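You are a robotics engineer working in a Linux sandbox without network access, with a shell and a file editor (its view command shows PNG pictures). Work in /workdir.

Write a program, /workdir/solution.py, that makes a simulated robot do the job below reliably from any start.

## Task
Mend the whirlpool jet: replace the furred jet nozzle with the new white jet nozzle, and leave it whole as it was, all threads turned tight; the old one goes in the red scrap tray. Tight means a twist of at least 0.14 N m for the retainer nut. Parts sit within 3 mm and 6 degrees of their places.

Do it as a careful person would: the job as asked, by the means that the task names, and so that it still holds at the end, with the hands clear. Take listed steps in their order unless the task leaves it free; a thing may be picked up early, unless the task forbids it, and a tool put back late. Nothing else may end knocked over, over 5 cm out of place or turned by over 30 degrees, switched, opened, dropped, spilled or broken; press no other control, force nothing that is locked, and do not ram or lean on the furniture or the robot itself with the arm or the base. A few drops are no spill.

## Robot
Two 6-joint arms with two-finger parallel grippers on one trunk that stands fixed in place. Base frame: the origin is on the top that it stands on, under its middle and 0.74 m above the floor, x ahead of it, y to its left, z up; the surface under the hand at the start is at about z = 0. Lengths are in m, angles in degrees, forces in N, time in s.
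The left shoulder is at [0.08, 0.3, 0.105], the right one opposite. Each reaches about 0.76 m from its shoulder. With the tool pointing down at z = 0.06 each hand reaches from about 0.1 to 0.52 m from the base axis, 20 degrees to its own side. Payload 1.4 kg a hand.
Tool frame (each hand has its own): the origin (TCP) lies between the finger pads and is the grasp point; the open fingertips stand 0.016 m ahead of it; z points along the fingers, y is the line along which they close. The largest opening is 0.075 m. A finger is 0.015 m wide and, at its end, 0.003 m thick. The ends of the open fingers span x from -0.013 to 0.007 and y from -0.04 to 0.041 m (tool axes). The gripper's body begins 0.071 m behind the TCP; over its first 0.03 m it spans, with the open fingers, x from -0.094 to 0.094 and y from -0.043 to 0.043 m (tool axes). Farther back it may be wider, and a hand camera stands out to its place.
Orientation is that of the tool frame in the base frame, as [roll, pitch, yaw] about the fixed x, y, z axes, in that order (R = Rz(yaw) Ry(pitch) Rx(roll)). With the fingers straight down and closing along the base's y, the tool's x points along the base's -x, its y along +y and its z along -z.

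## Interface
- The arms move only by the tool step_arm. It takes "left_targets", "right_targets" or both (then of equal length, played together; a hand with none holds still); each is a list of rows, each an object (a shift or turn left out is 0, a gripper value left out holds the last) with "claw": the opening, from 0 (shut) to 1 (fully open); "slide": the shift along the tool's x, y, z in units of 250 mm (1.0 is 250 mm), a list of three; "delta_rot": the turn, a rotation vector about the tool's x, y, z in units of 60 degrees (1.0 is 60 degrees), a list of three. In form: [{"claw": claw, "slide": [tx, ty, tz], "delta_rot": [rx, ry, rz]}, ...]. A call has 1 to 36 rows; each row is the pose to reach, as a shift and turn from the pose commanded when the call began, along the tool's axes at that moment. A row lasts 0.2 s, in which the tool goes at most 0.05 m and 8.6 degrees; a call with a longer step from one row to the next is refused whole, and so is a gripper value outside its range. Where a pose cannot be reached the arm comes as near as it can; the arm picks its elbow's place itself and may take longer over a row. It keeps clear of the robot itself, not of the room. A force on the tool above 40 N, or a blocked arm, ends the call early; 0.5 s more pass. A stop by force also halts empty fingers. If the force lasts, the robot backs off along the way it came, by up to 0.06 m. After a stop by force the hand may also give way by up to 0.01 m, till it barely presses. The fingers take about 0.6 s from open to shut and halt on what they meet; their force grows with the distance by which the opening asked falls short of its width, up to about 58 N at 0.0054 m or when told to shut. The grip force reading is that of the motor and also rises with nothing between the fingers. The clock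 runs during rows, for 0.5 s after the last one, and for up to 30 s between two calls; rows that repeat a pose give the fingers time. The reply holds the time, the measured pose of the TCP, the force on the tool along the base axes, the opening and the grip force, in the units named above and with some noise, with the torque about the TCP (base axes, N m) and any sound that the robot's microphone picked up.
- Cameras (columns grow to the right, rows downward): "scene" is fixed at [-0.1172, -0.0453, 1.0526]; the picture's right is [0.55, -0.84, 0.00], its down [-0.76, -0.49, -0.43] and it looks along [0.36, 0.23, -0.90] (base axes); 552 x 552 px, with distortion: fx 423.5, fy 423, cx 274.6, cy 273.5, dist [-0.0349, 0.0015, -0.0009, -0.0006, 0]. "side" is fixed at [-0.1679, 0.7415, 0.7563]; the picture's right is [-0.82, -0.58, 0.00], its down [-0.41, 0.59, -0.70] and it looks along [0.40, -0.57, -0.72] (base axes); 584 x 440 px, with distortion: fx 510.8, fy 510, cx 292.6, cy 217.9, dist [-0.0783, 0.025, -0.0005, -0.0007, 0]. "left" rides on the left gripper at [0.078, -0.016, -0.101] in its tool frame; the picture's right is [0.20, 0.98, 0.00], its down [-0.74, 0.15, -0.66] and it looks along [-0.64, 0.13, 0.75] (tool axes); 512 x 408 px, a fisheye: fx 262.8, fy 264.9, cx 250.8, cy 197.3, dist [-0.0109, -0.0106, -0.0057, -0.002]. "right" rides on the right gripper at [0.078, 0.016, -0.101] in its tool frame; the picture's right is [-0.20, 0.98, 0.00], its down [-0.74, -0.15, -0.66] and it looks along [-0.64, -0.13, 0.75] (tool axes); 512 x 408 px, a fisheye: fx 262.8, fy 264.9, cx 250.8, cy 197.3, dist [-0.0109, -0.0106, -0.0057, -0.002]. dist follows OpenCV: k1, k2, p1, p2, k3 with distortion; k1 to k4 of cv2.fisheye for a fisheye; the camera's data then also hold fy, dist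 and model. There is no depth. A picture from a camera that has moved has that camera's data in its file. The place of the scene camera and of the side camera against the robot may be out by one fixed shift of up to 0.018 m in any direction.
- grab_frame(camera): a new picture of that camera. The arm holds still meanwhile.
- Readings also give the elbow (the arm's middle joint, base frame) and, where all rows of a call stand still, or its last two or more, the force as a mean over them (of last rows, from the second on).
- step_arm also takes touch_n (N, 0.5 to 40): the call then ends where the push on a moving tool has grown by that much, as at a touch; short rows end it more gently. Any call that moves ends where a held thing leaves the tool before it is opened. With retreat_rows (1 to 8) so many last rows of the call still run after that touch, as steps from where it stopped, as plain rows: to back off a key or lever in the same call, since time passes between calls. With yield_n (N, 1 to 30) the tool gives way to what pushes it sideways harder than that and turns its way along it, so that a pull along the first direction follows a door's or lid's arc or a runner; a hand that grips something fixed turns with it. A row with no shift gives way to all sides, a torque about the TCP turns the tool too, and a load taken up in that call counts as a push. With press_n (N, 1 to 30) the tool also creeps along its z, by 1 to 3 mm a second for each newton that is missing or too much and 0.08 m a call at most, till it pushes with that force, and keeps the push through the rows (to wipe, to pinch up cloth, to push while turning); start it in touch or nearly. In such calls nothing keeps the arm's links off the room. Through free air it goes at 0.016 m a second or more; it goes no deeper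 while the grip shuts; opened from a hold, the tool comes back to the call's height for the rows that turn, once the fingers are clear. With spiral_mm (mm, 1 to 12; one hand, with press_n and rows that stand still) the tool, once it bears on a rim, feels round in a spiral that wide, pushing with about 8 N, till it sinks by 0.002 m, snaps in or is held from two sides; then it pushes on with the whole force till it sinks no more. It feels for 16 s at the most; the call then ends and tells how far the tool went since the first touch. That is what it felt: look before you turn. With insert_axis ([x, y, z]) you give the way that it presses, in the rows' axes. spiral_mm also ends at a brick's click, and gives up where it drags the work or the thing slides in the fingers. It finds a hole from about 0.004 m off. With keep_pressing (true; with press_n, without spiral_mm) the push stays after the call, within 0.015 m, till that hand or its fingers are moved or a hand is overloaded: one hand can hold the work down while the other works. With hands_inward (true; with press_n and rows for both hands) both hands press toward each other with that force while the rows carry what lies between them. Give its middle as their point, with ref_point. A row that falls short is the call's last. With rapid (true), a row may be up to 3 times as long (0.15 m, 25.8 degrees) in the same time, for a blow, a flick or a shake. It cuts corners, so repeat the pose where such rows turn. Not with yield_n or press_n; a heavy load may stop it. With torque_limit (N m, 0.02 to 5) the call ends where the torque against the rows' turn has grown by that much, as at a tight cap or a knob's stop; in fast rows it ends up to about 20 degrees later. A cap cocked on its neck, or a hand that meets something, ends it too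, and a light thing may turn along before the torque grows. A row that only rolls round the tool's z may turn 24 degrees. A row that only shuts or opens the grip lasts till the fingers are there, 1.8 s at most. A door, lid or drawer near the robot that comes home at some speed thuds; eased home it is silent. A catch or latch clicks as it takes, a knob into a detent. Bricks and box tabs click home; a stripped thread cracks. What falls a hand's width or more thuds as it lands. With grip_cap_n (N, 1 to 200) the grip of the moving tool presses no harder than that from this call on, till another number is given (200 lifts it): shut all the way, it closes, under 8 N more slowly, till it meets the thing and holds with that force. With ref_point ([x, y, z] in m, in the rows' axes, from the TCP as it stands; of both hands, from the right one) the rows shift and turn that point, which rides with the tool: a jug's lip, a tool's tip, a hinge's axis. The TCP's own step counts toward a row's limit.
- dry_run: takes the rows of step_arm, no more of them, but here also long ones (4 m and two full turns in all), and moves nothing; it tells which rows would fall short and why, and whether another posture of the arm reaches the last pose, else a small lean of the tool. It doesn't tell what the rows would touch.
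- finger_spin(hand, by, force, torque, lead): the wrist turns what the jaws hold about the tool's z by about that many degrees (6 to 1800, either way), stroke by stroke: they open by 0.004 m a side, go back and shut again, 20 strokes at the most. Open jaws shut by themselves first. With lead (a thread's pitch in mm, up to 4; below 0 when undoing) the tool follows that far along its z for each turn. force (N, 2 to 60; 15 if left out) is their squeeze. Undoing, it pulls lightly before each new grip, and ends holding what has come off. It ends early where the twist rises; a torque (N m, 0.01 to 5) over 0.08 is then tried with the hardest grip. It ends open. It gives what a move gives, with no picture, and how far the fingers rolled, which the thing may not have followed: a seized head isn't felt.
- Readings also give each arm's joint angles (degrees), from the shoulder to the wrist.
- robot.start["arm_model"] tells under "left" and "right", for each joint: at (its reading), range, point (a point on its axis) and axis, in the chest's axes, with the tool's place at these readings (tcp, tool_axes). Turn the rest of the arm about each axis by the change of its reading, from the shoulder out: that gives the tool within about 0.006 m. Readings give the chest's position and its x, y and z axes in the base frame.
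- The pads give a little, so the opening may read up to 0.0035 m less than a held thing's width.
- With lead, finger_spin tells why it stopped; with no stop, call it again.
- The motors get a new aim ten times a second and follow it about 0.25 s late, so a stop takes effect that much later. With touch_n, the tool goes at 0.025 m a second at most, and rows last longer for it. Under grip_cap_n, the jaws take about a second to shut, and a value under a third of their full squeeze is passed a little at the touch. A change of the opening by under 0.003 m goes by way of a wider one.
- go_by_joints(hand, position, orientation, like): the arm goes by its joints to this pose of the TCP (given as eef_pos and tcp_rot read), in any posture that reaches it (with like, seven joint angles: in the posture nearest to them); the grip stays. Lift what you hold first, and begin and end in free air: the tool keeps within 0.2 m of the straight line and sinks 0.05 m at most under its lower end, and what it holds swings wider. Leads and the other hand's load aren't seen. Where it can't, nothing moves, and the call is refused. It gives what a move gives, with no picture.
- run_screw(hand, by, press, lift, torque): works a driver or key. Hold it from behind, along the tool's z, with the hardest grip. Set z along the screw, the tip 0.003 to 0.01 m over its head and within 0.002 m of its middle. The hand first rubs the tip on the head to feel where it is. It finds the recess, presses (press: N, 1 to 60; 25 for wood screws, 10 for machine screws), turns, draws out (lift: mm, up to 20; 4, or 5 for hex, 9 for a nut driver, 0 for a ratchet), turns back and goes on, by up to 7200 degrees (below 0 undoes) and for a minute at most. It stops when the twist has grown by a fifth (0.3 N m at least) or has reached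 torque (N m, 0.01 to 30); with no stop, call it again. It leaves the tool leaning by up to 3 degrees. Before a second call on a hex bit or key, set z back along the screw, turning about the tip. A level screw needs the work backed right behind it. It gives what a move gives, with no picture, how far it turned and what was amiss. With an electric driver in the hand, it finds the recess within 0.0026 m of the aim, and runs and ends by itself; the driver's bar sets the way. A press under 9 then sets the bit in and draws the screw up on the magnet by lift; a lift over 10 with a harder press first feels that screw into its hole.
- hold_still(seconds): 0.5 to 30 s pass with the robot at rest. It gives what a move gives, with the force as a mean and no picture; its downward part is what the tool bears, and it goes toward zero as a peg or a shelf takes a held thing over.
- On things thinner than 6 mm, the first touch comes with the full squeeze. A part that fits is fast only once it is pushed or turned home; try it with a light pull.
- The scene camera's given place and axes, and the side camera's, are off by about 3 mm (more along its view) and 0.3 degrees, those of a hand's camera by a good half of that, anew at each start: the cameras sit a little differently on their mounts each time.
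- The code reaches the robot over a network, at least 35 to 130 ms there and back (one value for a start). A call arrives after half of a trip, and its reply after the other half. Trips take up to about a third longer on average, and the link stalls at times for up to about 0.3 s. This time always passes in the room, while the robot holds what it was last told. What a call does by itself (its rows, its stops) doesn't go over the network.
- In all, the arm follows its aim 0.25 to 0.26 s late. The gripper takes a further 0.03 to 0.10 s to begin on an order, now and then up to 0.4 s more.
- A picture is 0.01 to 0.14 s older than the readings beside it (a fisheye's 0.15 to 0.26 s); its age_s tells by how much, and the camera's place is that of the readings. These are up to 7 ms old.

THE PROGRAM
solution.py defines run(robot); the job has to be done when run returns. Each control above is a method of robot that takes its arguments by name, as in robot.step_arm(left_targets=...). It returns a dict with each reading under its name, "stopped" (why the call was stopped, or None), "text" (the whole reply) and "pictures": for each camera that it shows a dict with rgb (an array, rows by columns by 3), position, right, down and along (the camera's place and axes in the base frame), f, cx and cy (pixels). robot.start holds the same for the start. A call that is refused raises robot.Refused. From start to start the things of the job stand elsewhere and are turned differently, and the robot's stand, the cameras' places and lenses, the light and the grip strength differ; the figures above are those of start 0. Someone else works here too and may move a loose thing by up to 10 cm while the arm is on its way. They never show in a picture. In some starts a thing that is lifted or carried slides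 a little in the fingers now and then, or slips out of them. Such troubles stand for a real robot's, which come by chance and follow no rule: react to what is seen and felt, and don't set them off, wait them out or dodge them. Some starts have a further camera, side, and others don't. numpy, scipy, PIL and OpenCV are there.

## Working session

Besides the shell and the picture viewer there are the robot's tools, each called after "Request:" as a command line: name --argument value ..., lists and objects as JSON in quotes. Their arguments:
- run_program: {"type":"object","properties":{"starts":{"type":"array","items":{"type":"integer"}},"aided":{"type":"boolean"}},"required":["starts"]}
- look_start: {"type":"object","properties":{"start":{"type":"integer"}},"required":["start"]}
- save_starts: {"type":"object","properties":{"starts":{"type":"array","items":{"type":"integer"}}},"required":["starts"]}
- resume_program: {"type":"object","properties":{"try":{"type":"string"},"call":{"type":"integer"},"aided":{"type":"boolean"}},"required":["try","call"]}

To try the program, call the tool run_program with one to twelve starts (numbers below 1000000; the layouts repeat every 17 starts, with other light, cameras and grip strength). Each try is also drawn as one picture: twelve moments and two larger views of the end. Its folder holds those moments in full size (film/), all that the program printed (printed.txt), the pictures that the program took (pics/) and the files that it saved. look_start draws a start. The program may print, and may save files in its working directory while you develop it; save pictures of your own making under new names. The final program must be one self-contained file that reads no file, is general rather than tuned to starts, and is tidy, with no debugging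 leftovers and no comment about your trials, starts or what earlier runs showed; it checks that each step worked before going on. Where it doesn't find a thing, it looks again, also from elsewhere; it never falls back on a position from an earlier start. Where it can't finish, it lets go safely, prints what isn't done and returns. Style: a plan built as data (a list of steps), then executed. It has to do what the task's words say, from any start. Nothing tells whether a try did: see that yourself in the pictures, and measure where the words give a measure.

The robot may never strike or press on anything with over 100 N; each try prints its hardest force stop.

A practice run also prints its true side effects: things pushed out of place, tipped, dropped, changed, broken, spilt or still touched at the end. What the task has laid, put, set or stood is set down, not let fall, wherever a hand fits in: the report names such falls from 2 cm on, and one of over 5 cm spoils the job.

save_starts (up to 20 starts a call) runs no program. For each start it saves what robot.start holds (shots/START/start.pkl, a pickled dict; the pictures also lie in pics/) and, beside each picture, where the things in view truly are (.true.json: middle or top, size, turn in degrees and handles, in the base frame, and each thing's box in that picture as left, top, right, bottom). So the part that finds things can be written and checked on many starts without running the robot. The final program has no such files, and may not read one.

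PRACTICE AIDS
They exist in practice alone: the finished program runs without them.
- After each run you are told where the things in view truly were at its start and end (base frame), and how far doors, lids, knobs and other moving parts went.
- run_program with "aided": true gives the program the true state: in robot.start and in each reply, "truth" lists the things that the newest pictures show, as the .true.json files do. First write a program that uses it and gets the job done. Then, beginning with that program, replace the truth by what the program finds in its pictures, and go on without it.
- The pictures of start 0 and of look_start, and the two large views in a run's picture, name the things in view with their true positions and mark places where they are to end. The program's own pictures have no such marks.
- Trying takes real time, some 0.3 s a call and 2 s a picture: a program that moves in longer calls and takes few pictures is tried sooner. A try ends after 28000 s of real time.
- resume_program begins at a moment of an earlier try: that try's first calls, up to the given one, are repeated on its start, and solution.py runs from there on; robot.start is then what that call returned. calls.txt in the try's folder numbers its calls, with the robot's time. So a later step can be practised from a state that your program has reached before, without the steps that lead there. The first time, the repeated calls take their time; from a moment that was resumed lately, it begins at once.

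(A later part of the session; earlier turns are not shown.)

View /workdir/v/a.png

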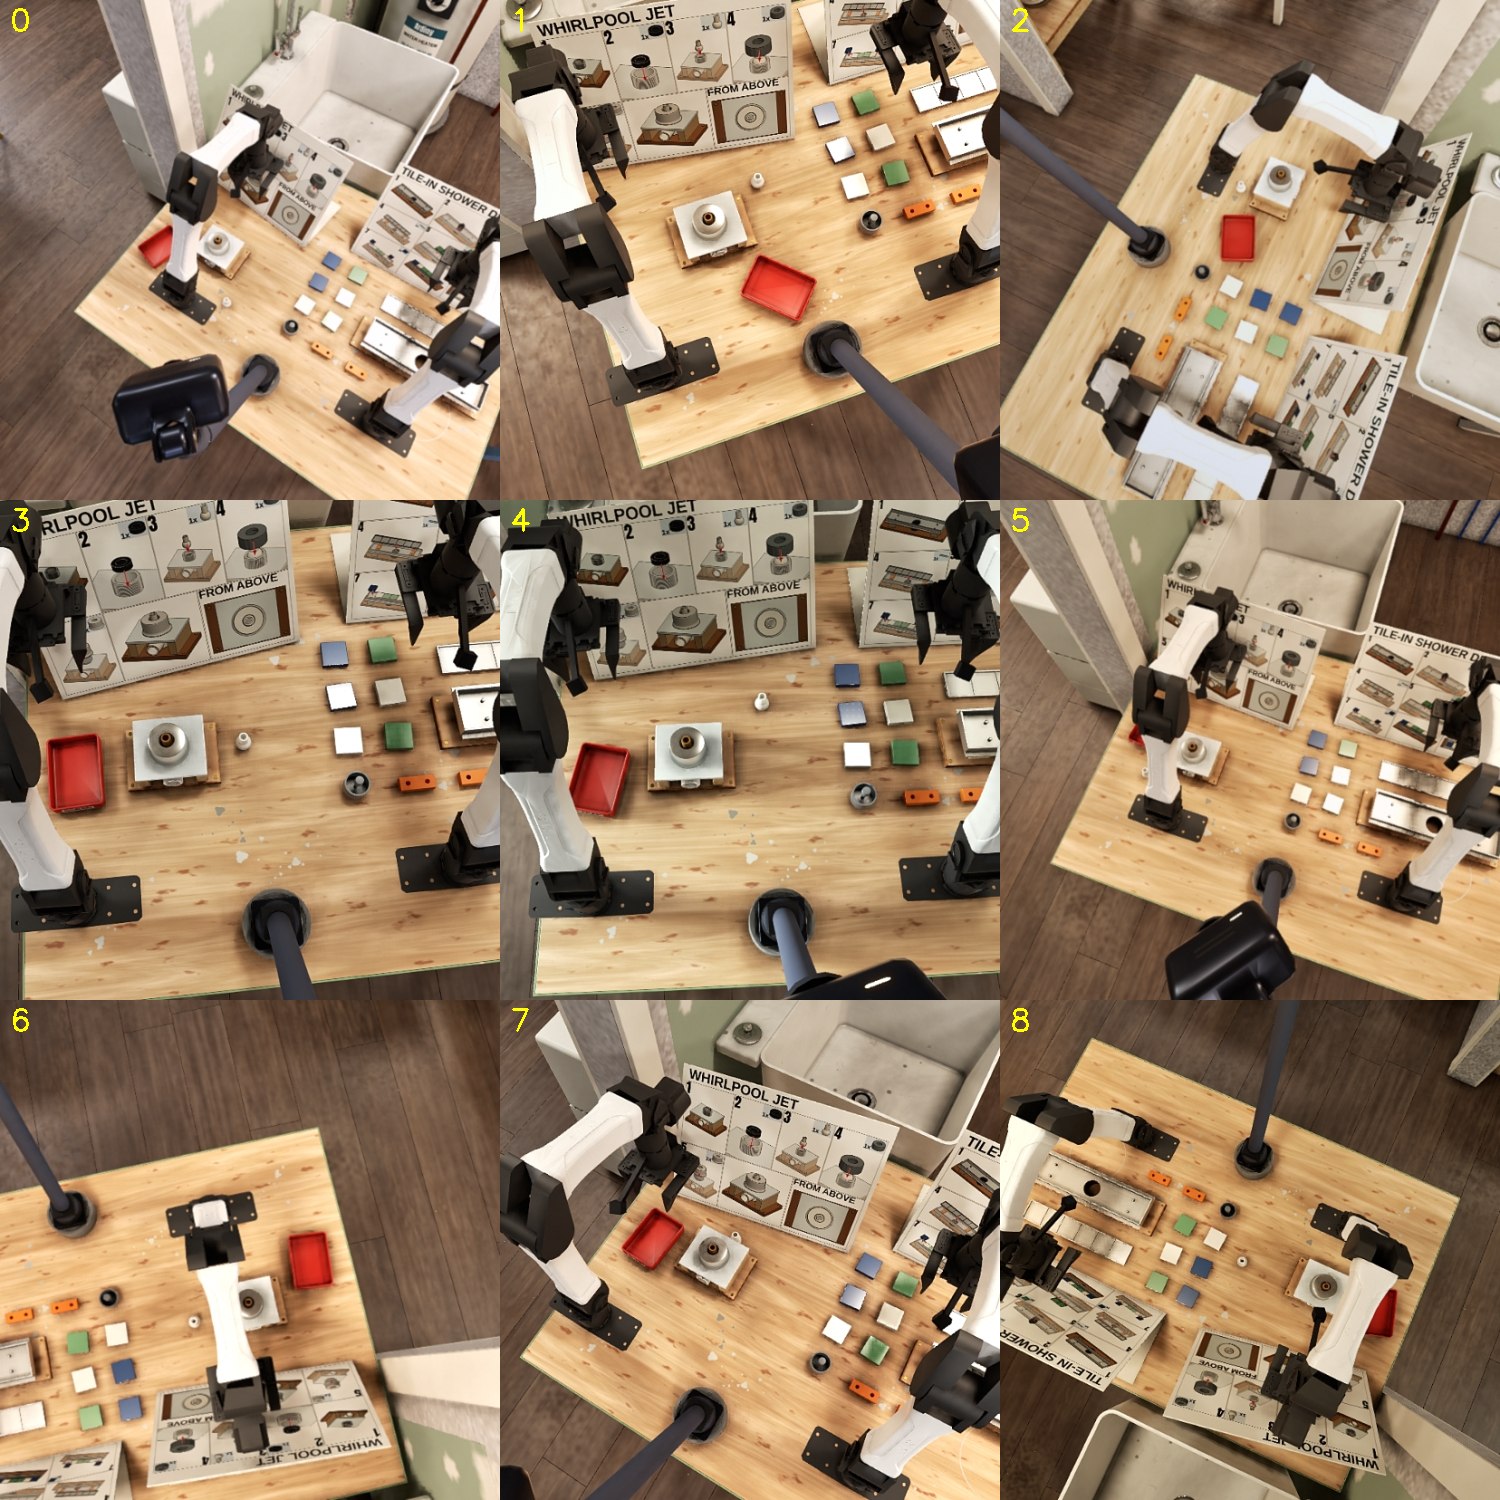

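View /workdir/v/b.png

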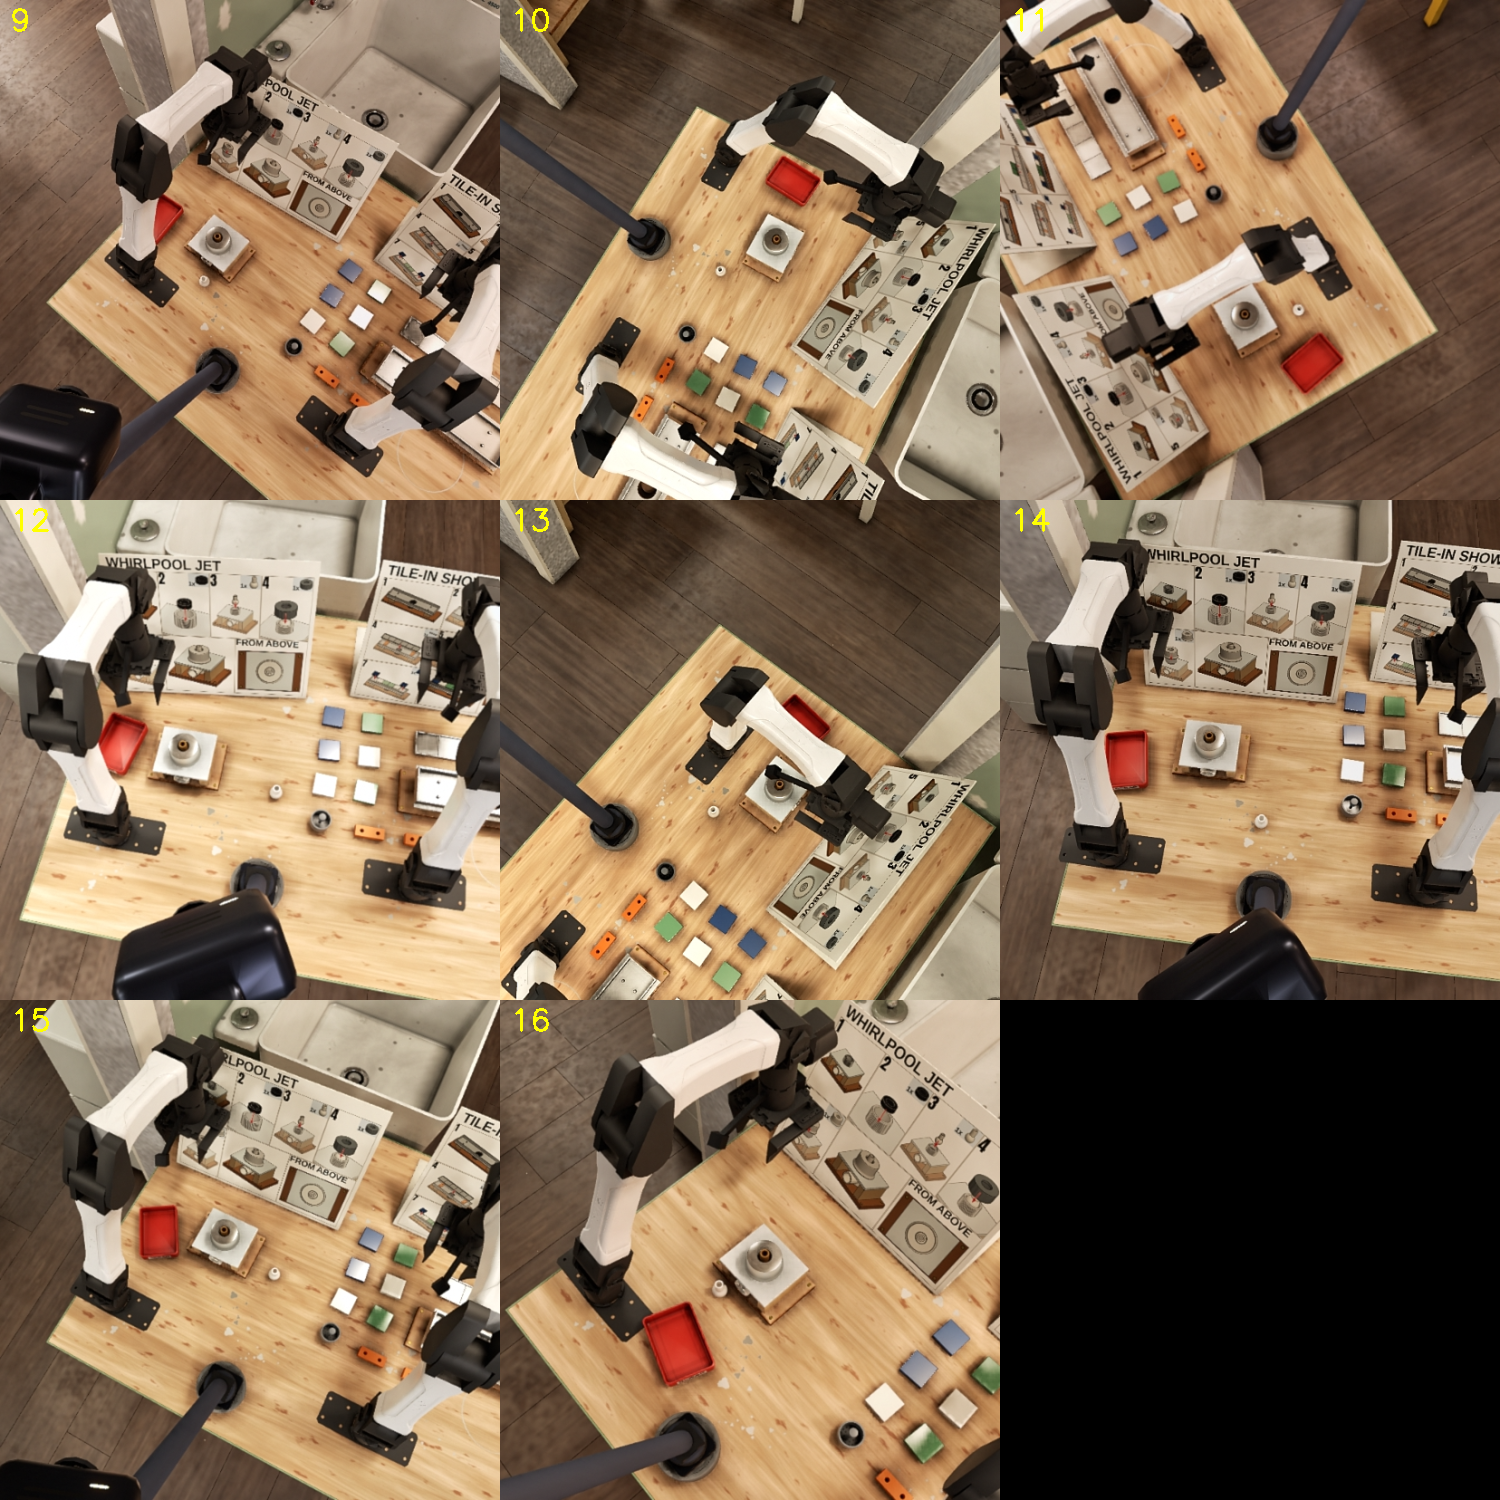

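View /workdir/v/c.png

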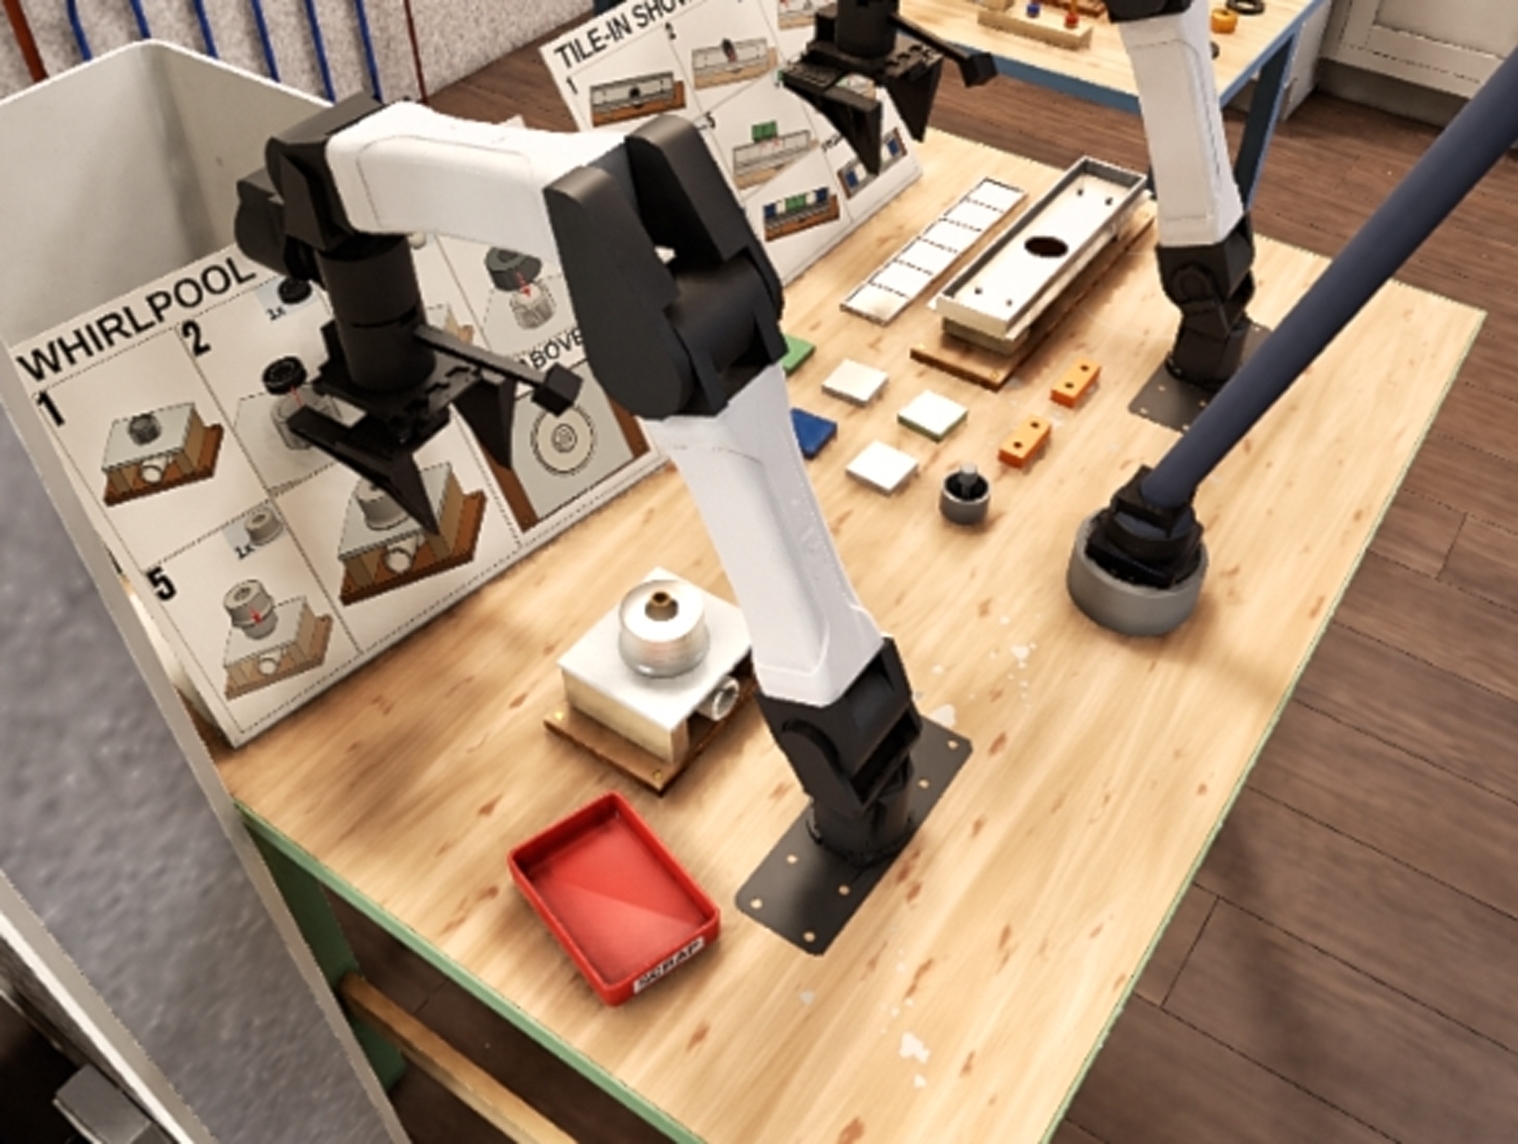

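```bash
cd /workdir; python3 -c "
import json,glob,pickle
for i in range(17):
    d={}
    for f in glob.glob(f'shots/{i}/pics/*.true.json'):
        for t in json.load(open(f))['things']:
            if any(k in t['name'] for k in ['tile','spacer','drain']): continue
            d[t['name']]=t
    s=pickle.load(open(f'shots/{i}/start.pkl','rb'))
    print(i,list(s['pictures']),s['left_eef_pos'],s['right_eef_pos'],s['pictures']['scene']['position'])
    for n,t in sorted(d.items()): print('    ',n,t.get('centre',t.get('top')),t['size'],t['yaw'],t.get('tilt'))
"
```

```text
0 ['scene', 'right', 'left', 'side'] [0.3969, 0.2952, 0.1225] [0.3978, -0.2949, 0.1255] [-0.1172 -0.0453  1.0526]
     chrome trim ring [0.23, 0.287, 0.073] [0.064, 0.064, 0.034] -90.0 0
     furred jet nozzle [0.23, 0.287, 0.083] [0.026, 0.026, 0.036] -90.0 0
     jet leaflet [0.507, 0.281, 0.133] [0.42, 0.193, 0.265] -98.0 0
     jet scrap [0.152, 0.442, 0.004] [0.079, 0.114] -107.0 None
     red scrap tray [0.152, 0.442, 0.013] [0.085, 0.12, 0.026] -107.0 0
     white jet nozzle [0.115, 0.183, 0.018] [0.026, 0.026, 0.036] -78.0 0
1 ['scene', 'right', 'left', 'side'] [0.3977, 0.2937, 0.1182] [0.3981, -0.294, 0.1254] [-0.002   0.1571  1.0278]
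     chrome trim ring [0.28, 0.137, 0.073] [0.064, 0.064, 0.034] -90.0 0
     furred jet nozzle [0.28, 0.137, 0.083] [0.026, 0.026, 0.036] -90.0 0
     jet leaflet [0.537, 0.116, 0.133] [0.42, 0.193, 0.265] -99.0 0
     jet scrap [0.137, 0.053, 0.004] [0.079, 0.114] -43.0 None
     retainer nut [0.28, 0.137, 0.074] [0.049, 0.049, 0.021] -90.0 0
     white jet nozzle [0.346, 0.023, 0.018] [0.026, 0.026, 0.036] 143.0 0
2 ['scene', 'right', 'left', 'side'] [0.3976, 0.2946, 0.1086] [0.3984, -0.2948, 0.1243] [ 0.355  -0.1735  1.0475]
     chrome trim ring [0.23, 0.287, 0.073] [0.064, 0.064, 0.034] -90.0 0
     furred jet nozzle [0.23, 0.287, 0.083] [0.026, 0.026, 0.036] -90.0 0
     jet leaflet [0.518, 0.253, 0.133] [0.42, 0.193, 0.265] -92.0 0
     jet scrap [0.191, 0.117, 0.004] [0.079, 0.114] -157.0 None
     red scrap tray [0.191, 0.117, 0.013] [0.085, 0.12, 0.026] -157.0 0
     white jet nozzle [0.138, 0.248, 0.018] [0.026, 0.026, 0.036] 136.0 0
3 ['scene', 'right', 'left', 'side'] [0.3964, 0.2942, 0.1344] [0.397, -0.2944, 0.126] [-0.0306  0.0495  0.9669]
     chrome trim ring [0.28, 0.137, 0.073] [0.064, 0.064, 0.034] -90.0 0
     furred jet nozzle [0.28, 0.137, 0.083] [0.026, 0.026, 0.036] -90.0 0
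     jet leaflet [0.53, 0.126, 0.133] [0.42, 0.193, 0.265] -80.0 0
     jet scrap [0.265, 0.294, 0.004] [0.079, 0.114] -87.0 None
     red scrap tray [0.265, 0.294, 0.013] [0.085, 0.12, 0.026] -87.0 0
     retainer nut [0.28, 0.137, 0.074] [0.049, 0.049, 0.021] -90.0 0
     white jet nozzle [0.293, 0.019, 0.018] [0.026, 0.026, 0.036] -87.0 0
4 ['scene', 'right', 'left', 'side'] [0.3973, 0.2942, 0.1176] [0.3985, -0.2954, 0.1252] [-0.0817  0.0495  0.9449]
     chrome trim ring [0.28, 0.137, 0.073] [0.064, 0.064, 0.034] -90.0 0
     furred jet nozzle [0.28, 0.137, 0.083] [0.026, 0.026, 0.036] -90.0 0
     jet scrap [0.251, 0.296, 0.004] [0.079, 0.114] -102.0 None
     red scrap tray [0.251, 0.296, 0.013] [0.085, 0.12, 0.026] -102.0 0
     retainer nut [0.28, 0.137, 0.074] [0.049, 0.049, 0.021] -90.0 0
     white jet nozzle [0.386, 0.008, 0.018] [0.026, 0.026, 0.036] 63.0 0
5 ['scene', 'right', 'left', 'side'] [0.3977, 0.2947, 0.1214] [0.3987, -0.2944, 0.1249] [-0.0853  0.0298  1.0649]
     chrome trim ring [0.23, 0.287, 0.073] [0.064, 0.064, 0.034] -90.0 0
     furred jet nozzle [0.23, 0.287, 0.083] [0.026, 0.026, 0.036] -90.0 0
     jet leaflet [0.503, 0.272, 0.133] [0.42, 0.193, 0.265] -94.0 0
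     jet scrap [0.274, 0.433, 0.004] [0.079, 0.114] -97.0 None
     red scrap tray [0.274, 0.433, 0.013] [0.085, 0.12, 0.026] -97.0 0
     white jet nozzle [0.15, 0.395, 0.018] [0.026, 0.026, 0.036] 64.0 0
6 ['scene', 'right', 'left', 'side'] [0.3974, 0.2942, 0.1172] [0.3974, -0.2942, 0.1249] [0.4134 0.3121 1.4142]
     chrome trim ring [0.28, 0.337, 0.073] [0.064, 0.064, 0.034] -90.0 0
     furred jet nozzle [0.28, 0.337, 0.083] [0.026, 0.026, 0.036] -90.0 0
     jet leaflet [0.524, 0.312, 0.133] [0.42, 0.193, 0.265] -93.0 0
     jet scrap [0.212, 0.489, 0.004] [0.079, 0.114] -95.0 None
     red scrap tray [0.212, 0.489, 0.013] [0.085, 0.12, 0.026] -95.0 0
     retainer nut [0.28, 0.337, 0.074] [0.049, 0.049, 0.021] -90.0 0
     white jet nozzle [0.287, 0.216, 0.018] [0.026, 0.026, 0.036] 140.0 0
7 ['scene', 'right', 'left', 'side'] [0.3056, 0.2946, 0.1219] [0.3977, -0.2942, 0.1245] [ 0.0139 -0.0957  0.9776]
     chrome trim ring [0.28, 0.137, 0.073] [0.064, 0.064, 0.034] -90.0 0
     furred jet nozzle [0.28, 0.137, 0.083] [0.026, 0.026, 0.036] -90.0 0
     jet scrap [0.26, 0.284, 0.004] [0.079, 0.114] -94.0 None
     red scrap tray [0.26, 0.284, 0.013] [0.085, 0.12, 0.026] -94.0 0
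     retainer nut [0.28, 0.137, 0.074] [0.049, 0.049, 0.021] -90.0 0
     white jet nozzle [0.349, 0.127, 0.018] [0.026, 0.026, 0.036] 0.0 0
8 ['scene', 'right', 'left', 'side'] [0.398, 0.2935, 0.1507] [0.3972, -0.2938, 0.1255] [0.3374 0.1436 1.069 ]
     chrome trim ring [0.23, 0.287, 0.073] [0.064, 0.064, 0.034] -90.0 0
     furred jet nozzle [0.23, 0.287, 0.083] [0.026, 0.026, 0.036] -90.0 0
     jet leaflet [0.5, 0.282, 0.133] [0.42, 0.193, 0.265] -80.0 0
     jet scrap [0.225, 0.439, 0.004] [0.079, 0.114] -74.0 None
     red scrap tray [0.225, 0.439, 0.013] [0.085, 0.12, 0.026] -74.0 0
     retainer nut [0.23, 0.287, 0.074] [0.049, 0.049, 0.021] -90.0 0
     white jet nozzle [0.252, 0.084, 0.018] [0.026, 0.026, 0.036] -63.0 0
9 ['scene', 'right', 'left', 'side'] [0.3968, 0.2948, 0.141] [0.3959, -0.2946, 0.1279] [ 0.0046 -0.0756  1.039 ]
     chrome trim ring [0.23, 0.187, 0.073] [0.064, 0.064, 0.034] -90.0 0
     furred jet nozzle [0.23, 0.187, 0.083] [0.026, 0.026, 0.036] -90.0 0
     jet leaflet [0.505, 0.18, 0.133] [0.42, 0.193, 0.265] -84.0 0
     jet scrap [0.192, 0.364, 0.004] [0.079, 0.114] -86.0 None
     red scrap tray [0.192, 0.364, 0.013] [0.085, 0.12, 0.026] -86.0 0
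     white jet nozzle [0.141, 0.162, 0.018] [0.026, 0.026, 0.036] -163.0 0
10 ['scene', 'right', 'left', 'side'] [0.3971, 0.294, 0.1084] [0.3976, -0.2943, 0.1254] [ 0.3169 -0.0717  1.0239]
     chrome trim ring [0.28, 0.137, 0.073] [0.064, 0.064, 0.034] -90.0 0
     furred jet nozzle [0.28, 0.137, 0.083] [0.026, 0.026, 0.036] -90.0 0
     jet leaflet [0.557, 0.129, 0.133] [0.42, 0.193, 0.265] -99.0 0
     jet scrap [0.241, 0.311, 0.004] [0.079, 0.114] -95.0 None
     red scrap tray [0.241, 0.311, 0.013] [0.085, 0.12, 0.026] -95.0 0
     retainer nut [0.28, 0.137, 0.074] [0.049, 0.049, 0.021] -90.0 0
     white jet nozzle [0.193, 0.018, 0.018] [0.026, 0.026, 0.036] -137.0 0
11 ['scene', 'right', 'left', 'side'] [0.398, 0.2943, 0.1169] [0.3985, -0.2946, 0.1248] [0.3337 0.4569 1.4014]
     chrome trim ring [0.28, 0.337, 0.073] [0.064, 0.064, 0.034] -90.0 0
     furred jet nozzle [0.28, 0.337, 0.083] [0.026, 0.026, 0.036] -90.0 0
     jet leaflet [0.582, 0.311, 0.133] [0.42, 0.193, 0.265] -86.0 0
     jet scrap [0.2, 0.5, 0.004] [0.079, 0.114] -79.0 None
     red scrap tray [0.2, 0.5, 0.013] [0.085, 0.12, 0.026] -79.0 0
     retainer nut [0.28, 0.337, 0.074] [0.049, 0.049, 0.021] -90.0 0
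     white jet nozzle [0.165, 0.381, 0.018] [0.026, 0.026, 0.036] -139.0 0
12 ['scene', 'right', 'left', 'side'] [0.306, 0.2943, 0.1183] [0.3975, -0.2943, 0.125] [-0.1126 -0.0012  0.9919]
     chrome trim ring [0.23, 0.187, 0.073] [0.064, 0.064, 0.034] -90.0 0
     furred jet nozzle [0.23, 0.187, 0.083] [0.026, 0.026, 0.036] -90.0 0
     jet leaflet [0.492, 0.183, 0.133] [0.42, 0.193, 0.265] -83.0 0
     jet scrap [0.24, 0.34, 0.004] [0.079, 0.114] -101.0 None
     red scrap tray [0.24, 0.34, 0.013] [0.085, 0.12, 0.026] -101.0 0
     retainer nut [0.23, 0.187, 0.074] [0.049, 0.049, 0.021] -90.0 0
     white jet nozzle [0.194, -0.006, 0.018] [0.026, 0.026, 0.036] 42.0 0
13 ['scene', 'right', 'left', 'side'] [0.3059, 0.2945, 0.1317] [0.3981, -0.2951, 0.125] [0.3638 0.0137 1.4329]
     chrome trim ring [0.23, 0.287, 0.073] [0.064, 0.064, 0.034] -90.0 0
     furred jet nozzle [0.23, 0.287, 0.083] [0.026, 0.026, 0.036] -90.0 0
     jet leaflet [0.468, 0.277, 0.133] [0.42, 0.193, 0.265] -92.0 0
     jet scrap [0.171, 0.446, 0.004] [0.079, 0.114] -97.0 None
     red scrap tray [0.171, 0.446, 0.013] [0.085, 0.12, 0.026] -97.0 0
     retainer nut [0.23, 0.287, 0.074] [0.049, 0.049, 0.021] -90.0 0
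     white jet nozzle [0.145, 0.164, 0.018] [0.026, 0.026, 0.036] -60.0 0
14 ['scene', 'right', 'left', 'side'] [0.3975, 0.2943, 0.1174] [0.3974, -0.2943, 0.125] [-0.1102  0.017   0.9954]
     chrome trim ring [0.28, 0.137, 0.073] [0.064, 0.064, 0.034] -90.0 0
     furred jet nozzle [0.28, 0.137, 0.083] [0.026, 0.026, 0.036] -90.0 0
     jet leaflet [0.526, 0.098, 0.133] [0.42, 0.193, 0.265] -89.0 0
     jet scrap [0.243, 0.308, 0.004] [0.079, 0.114] -78.0 None
     red scrap tray [0.243, 0.308, 0.013] [0.085, 0.12, 0.026] -78.0 0
     retainer nut [0.28, 0.137, 0.074] [0.049, 0.049, 0.021] -90.0 0
     white jet nozzle [0.149, 0.02, 0.018] [0.026, 0.026, 0.036] 107.0 0
15 ['scene', 'right', 'left', 'side'] [0.3976, 0.2942, 0.1178] [0.3975, -0.2945, 0.1249] [ 0.0085 -0.0604  0.9942]
     chrome trim ring [0.28, 0.137, 0.073] [0.064, 0.064, 0.034] -90.0 0
     furred jet nozzle [0.28, 0.137, 0.083] [0.026, 0.026, 0.036] -90.0 0
     jet leaflet [0.515, 0.136, 0.133] [0.42, 0.193, 0.265] -88.0 0
     jet scrap [0.235, 0.286, 0.004] [0.079, 0.114] -59.0 None
     red scrap tray [0.235, 0.286, 0.013] [0.085, 0.12, 0.026] -59.0 0
     white jet nozzle [0.265, 0.009, 0.018] [0.026, 0.026, 0.036] 176.0 0
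16 ['scene', 'right', 'left', 'side'] [0.3979, 0.2943, 0.1215] [0.3979, -0.2944, 0.1272] [ 8.0000e-04 -1.4600e-01  1.0496e+00]
     chrome trim ring [0.28, 0.137, 0.073] [0.064, 0.064, 0.034] -90.0 0
     furred jet nozzle [0.28, 0.137, 0.083] [0.026, 0.026, 0.036] -90.0 0
     jet leaflet [0.572, 0.122, 0.133] [0.42, 0.193, 0.265] -90.0 0
     jet scrap [0.093, 0.137, 0.004] [0.079, 0.114] -19.0 None
     retainer nut [0.28, 0.137, 0.074] [0.049, 0.049, 0.021] -90.0 0
     white jet nozzle [0.205, 0.165, 0.018] [0.026, 0.026, 0.036] 177.0 0
```

```bash
cd /workdir; python3 -c "
import cv2,numpy as np
m=cv2.imread('shots/1/pics/000_scene.png')[0:190,20:340]; a=cv2.resize(m,None,fx=4.5,fy=4.5,interpolation=cv2.INTER_CUBIC)
m=cv2.imread('shots/3/pics/000_scene.png')[0:220,20:340]; b=cv2.resize(m,None,fx=4.5,fy=4.5,interpolation=cv2.INTER_CUBIC)
cv2.imwrite('v/a.png',np.vstack([a,b]))
ims=[cv2.resize(cv2.imread(f'shots/{i}/pics/000_side.png'),(500,377),interpolation=cv2.INTER_AREA) for i in range(17)]
for i,m in enumerate(ims): cv2.putText(m,str(i),(10,30),0,1,(0,255,255),2)
ims.append(np.zeros_like(ims[0]))
cv2.imwrite('v/b.png',np.vstack([np.hstack(ims[r*3:r*3+3]) for r in range(6)]))
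"; for i in $(seq 0 16); do python3 -c "
import json
for c in ['scene','side','left']:
  d=json.load(open('shots/$i/pics/000_%s.json'%c)); print($i,c,d['position'],d['f'],d['cx'],d['cy'],d['dist'])"; done
```

```text
0 scene [-0.1172, -0.0453, 1.0526] 423.5 274.6 273.5 [-0.0349, 0.0015, -0.0009, -0.0006, 0]
0 side [-0.1679, 0.7415, 0.7563] 510.8 292.6 217.9 [-0.0783, 0.025, -0.0005, -0.0007, 0]
0 left [0.3178, 0.2803, 0.2225] 262.8 250.8 197.3 [-0.0109, -0.0106, -0.0057, -0.002]
1 scene [-0.002, 0.1571, 1.0278] 606.3 274.6 273.5 [-0.0349, 0.0015, -0.0009, -0.0006, 0]
1 side [-0.2301, -0.5408, 0.7339] 526.4 292.6 217.9 [-0.0783, 0.025, -0.0005, -0.0007, 0]
1 left [0.3197, 0.2782, 0.2192] 262.8 250.8 197.3 [-0.0109, -0.0106, -0.0057, -0.002]
2 scene [0.355, -0.1735, 1.0475] 465.7 274.6 273.5 [-0.0349, 0.0015, -0.0009, -0.0006, 0]
2 side [-0.4401, -0.8509, 0.8227] 547.3 292.6 217.9 [-0.0783, 0.025, -0.0005, -0.0007, 0]
2 left [0.319, 0.2793, 0.2091] 262.8 250.8 197.3 [-0.0109, -0.0106, -0.0057, -0.002]
3 scene [-0.0306, 0.0495, 0.9669] 666.5 274.6 273.5 [-0.0349, 0.0015, -0.0009, -0.0006, 0]
3 side [-0.1608, -0.5507, 1.1309] 547.3 292.6 217.9 [-0.0783, 0.025, -0.0005, -0.0007, 0]
3 left [0.3177, 0.2787, 0.2351] 262.8 250.8 197.3 [-0.0109, -0.0106, -0.0057, -0.002]
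4 scene [-0.0817, 0.0495, 0.9449] 627.8 274.6 273.5 [-0.0349, 0.0015, -0.0009, -0.0006, 0]
4 side [-0.0515, -0.6109, 1.1276] 547.3 292.6 217.9 [-0.0783, 0.025, -0.0005, -0.0007, 0]
4 left [0.3206, 0.2783, 0.2189] 262.8 250.8 197.3 [-0.0109, -0.0106, -0.0057, -0.002]
5 scene [-0.0853, 0.0298, 1.0649] 463.2 274.6 273.5 [-0.0349, 0.0015, -0.0009, -0.0006, 0]
5 side [-0.0607, 0.7227, 0.8057] 521.7 292.6 217.9 [-0.0783, 0.025, -0.0005, -0.0007, 0]
5 left [0.3197, 0.2796, 0.2211] 262.8 250.8 197.3 [-0.0109, -0.0106, -0.0057, -0.002]
6 scene [0.4134, 0.3121, 1.4142] 711.3 274.6 273.5 [-0.0349, 0.0015, -0.0009, -0.0006, 0]
6 side [-0.2727, -0.3322, 0.8176] 547.3 292.6 217.9 [-0.0783, 0.025, -0.0005, -0.0007, 0]
6 left [0.3203, 0.2786, 0.2184] 262.8 250.8 197.3 [-0.0109, -0.0106, -0.0057, -0.002]
7 scene [0.0139, -0.0957, 0.9776] 519.5 274.6 273.5 [-0.0349, 0.0015, -0.0009, -0.0006, 0]
7 side [0.8136, -0.2366, 0.6955] 529.4 292.6 217.9 [-0.0783, 0.025, -0.0005, -0.0007, 0]
7 left [0.2275, 0.2794, 0.2228] 262.8 250.8 197.3 [-0.0109, -0.0106, -0.0057, -0.002]
8 scene [0.3374, 0.1436, 1.069] 462.2 274.6 273.5 [-0.0349, 0.0015, -0.0009, -0.0006, 0]
8 side [-0.1622, 0.774, 0.6328] 547.3 292.6 217.9 [-0.0783, 0.025, -0.0005, -0.0007, 0]
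8 left [0.3193, 0.2781, 0.2511] 262.8 250.8 197.3 [-0.0109, -0.0106, -0.0057, -0.002]
9 scene [0.0046, -0.0756, 1.039] 471.1 274.6 273.5 [-0.0349, 0.0015, -0.0009, -0.0006, 0]
9 side [-0.2375, -0.7572, 1.0085] 547.3 292.6 217.9 [-0.0783, 0.025, -0.0005, -0.0007, 0]
9 left [0.3189, 0.2793, 0.2422] 262.8 250.8 197.3 [-0.0109, -0.0106, -0.0057, -0.002]
10 scene [0.3169, -0.0717, 1.0239] 450.4 274.6 273.5 [-0.0349, 0.0015, -0.0009, -0.0006, 0]
10 side [-0.2054, -0.4284, 0.7609] 547.3 292.6 217.9 [-0.0783, 0.025, -0.0005, -0.0007, 0]
10 left [0.3203, 0.2783, 0.2097] 262.8 250.8 197.3 [-0.0109, -0.0106, -0.0057, -0.002]
11 scene [0.3337, 0.4569, 1.4014] 669.2 274.6 273.5 [-0.0349, 0.0015, -0.0009, -0.0006, 0]
11 side [-0.8356, -1.2992, 1.4321] 547.3 292.6 217.9 [-0.0783, 0.025, -0.0005, -0.0007, 0]
11 left [0.3205, 0.2788, 0.2181] 262.8 250.8 197.3 [-0.0109, -0.0106, -0.0057, -0.002]
12 scene [-0.1126, -0.0012, 0.9919] 546.4 274.6 273.5 [-0.0349, 0.0015, -0.0009, -0.0006, 0]
12 side [-0.3539, -0.6433, 1.0165] 547.3 292.6 217.9 [-0.0783, 0.025, -0.0005, -0.0007, 0]
12 left [0.2281, 0.2791, 0.2191] 262.8 250.8 197.3 [-0.0109, -0.0106, -0.0057, -0.002]
13 scene [0.3638, 0.0137, 1.4329] 711.3 274.6 273.5 [-0.0349, 0.0015, -0.0009, -0.0006, 0]
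13 side [-0.3284, 1.007, 1.4994] 547.3 292.6 217.9 [-0.0783, 0.025, -0.0005, -0.0007, 0]
13 left [0.2276, 0.2791, 0.2324] 262.8 250.8 197.3 [-0.0109, -0.0106, -0.0057, -0.002]
14 scene [-0.1102, 0.017, 0.9954] 563.3 274.6 273.5 [-0.0349, 0.0015, -0.0009, -0.0006, 0]
14 side [-0.4524, -1.0036, 1.2396] 547.3 292.6 217.9 [-0.0783, 0.025, -0.0005, -0.0007, 0]
14 left [0.3213, 0.2788, 0.2184] 262.8 250.8 197.3 [-0.0109, -0.0106, -0.0057, -0.002]
15 scene [0.0085, -0.0604, 0.9942] 500.2 274.6 273.5 [-0.0349, 0.0015, -0.0009, -0.0006, 0]
15 side [-0.3191, -0.7462, 0.9094] 547.3 292.6 217.9 [-0.0783, 0.025, -0.0005, -0.0007, 0]
15 left [0.3197, 0.2793, 0.2187] 262.8 250.8 197.3 [-0.0109, -0.0106, -0.0057, -0.002]
16 scene [0.0008, -0.146, 1.0496] 711.3 274.6 273.5 [-0.0349, 0.0015, -0.0009, -0.0006, 0]
16 side [-0.2717, -0.7572, 1.0634] 547.3 292.6 217.9 [-0.0783, 0.025, -0.0005, -0.0007, 0]
16 left [0.3211, 0.2793, 0.2221] 262.8 250.8 197.3 [-0.0109, -0.0106, -0.0057, -0.002]
```

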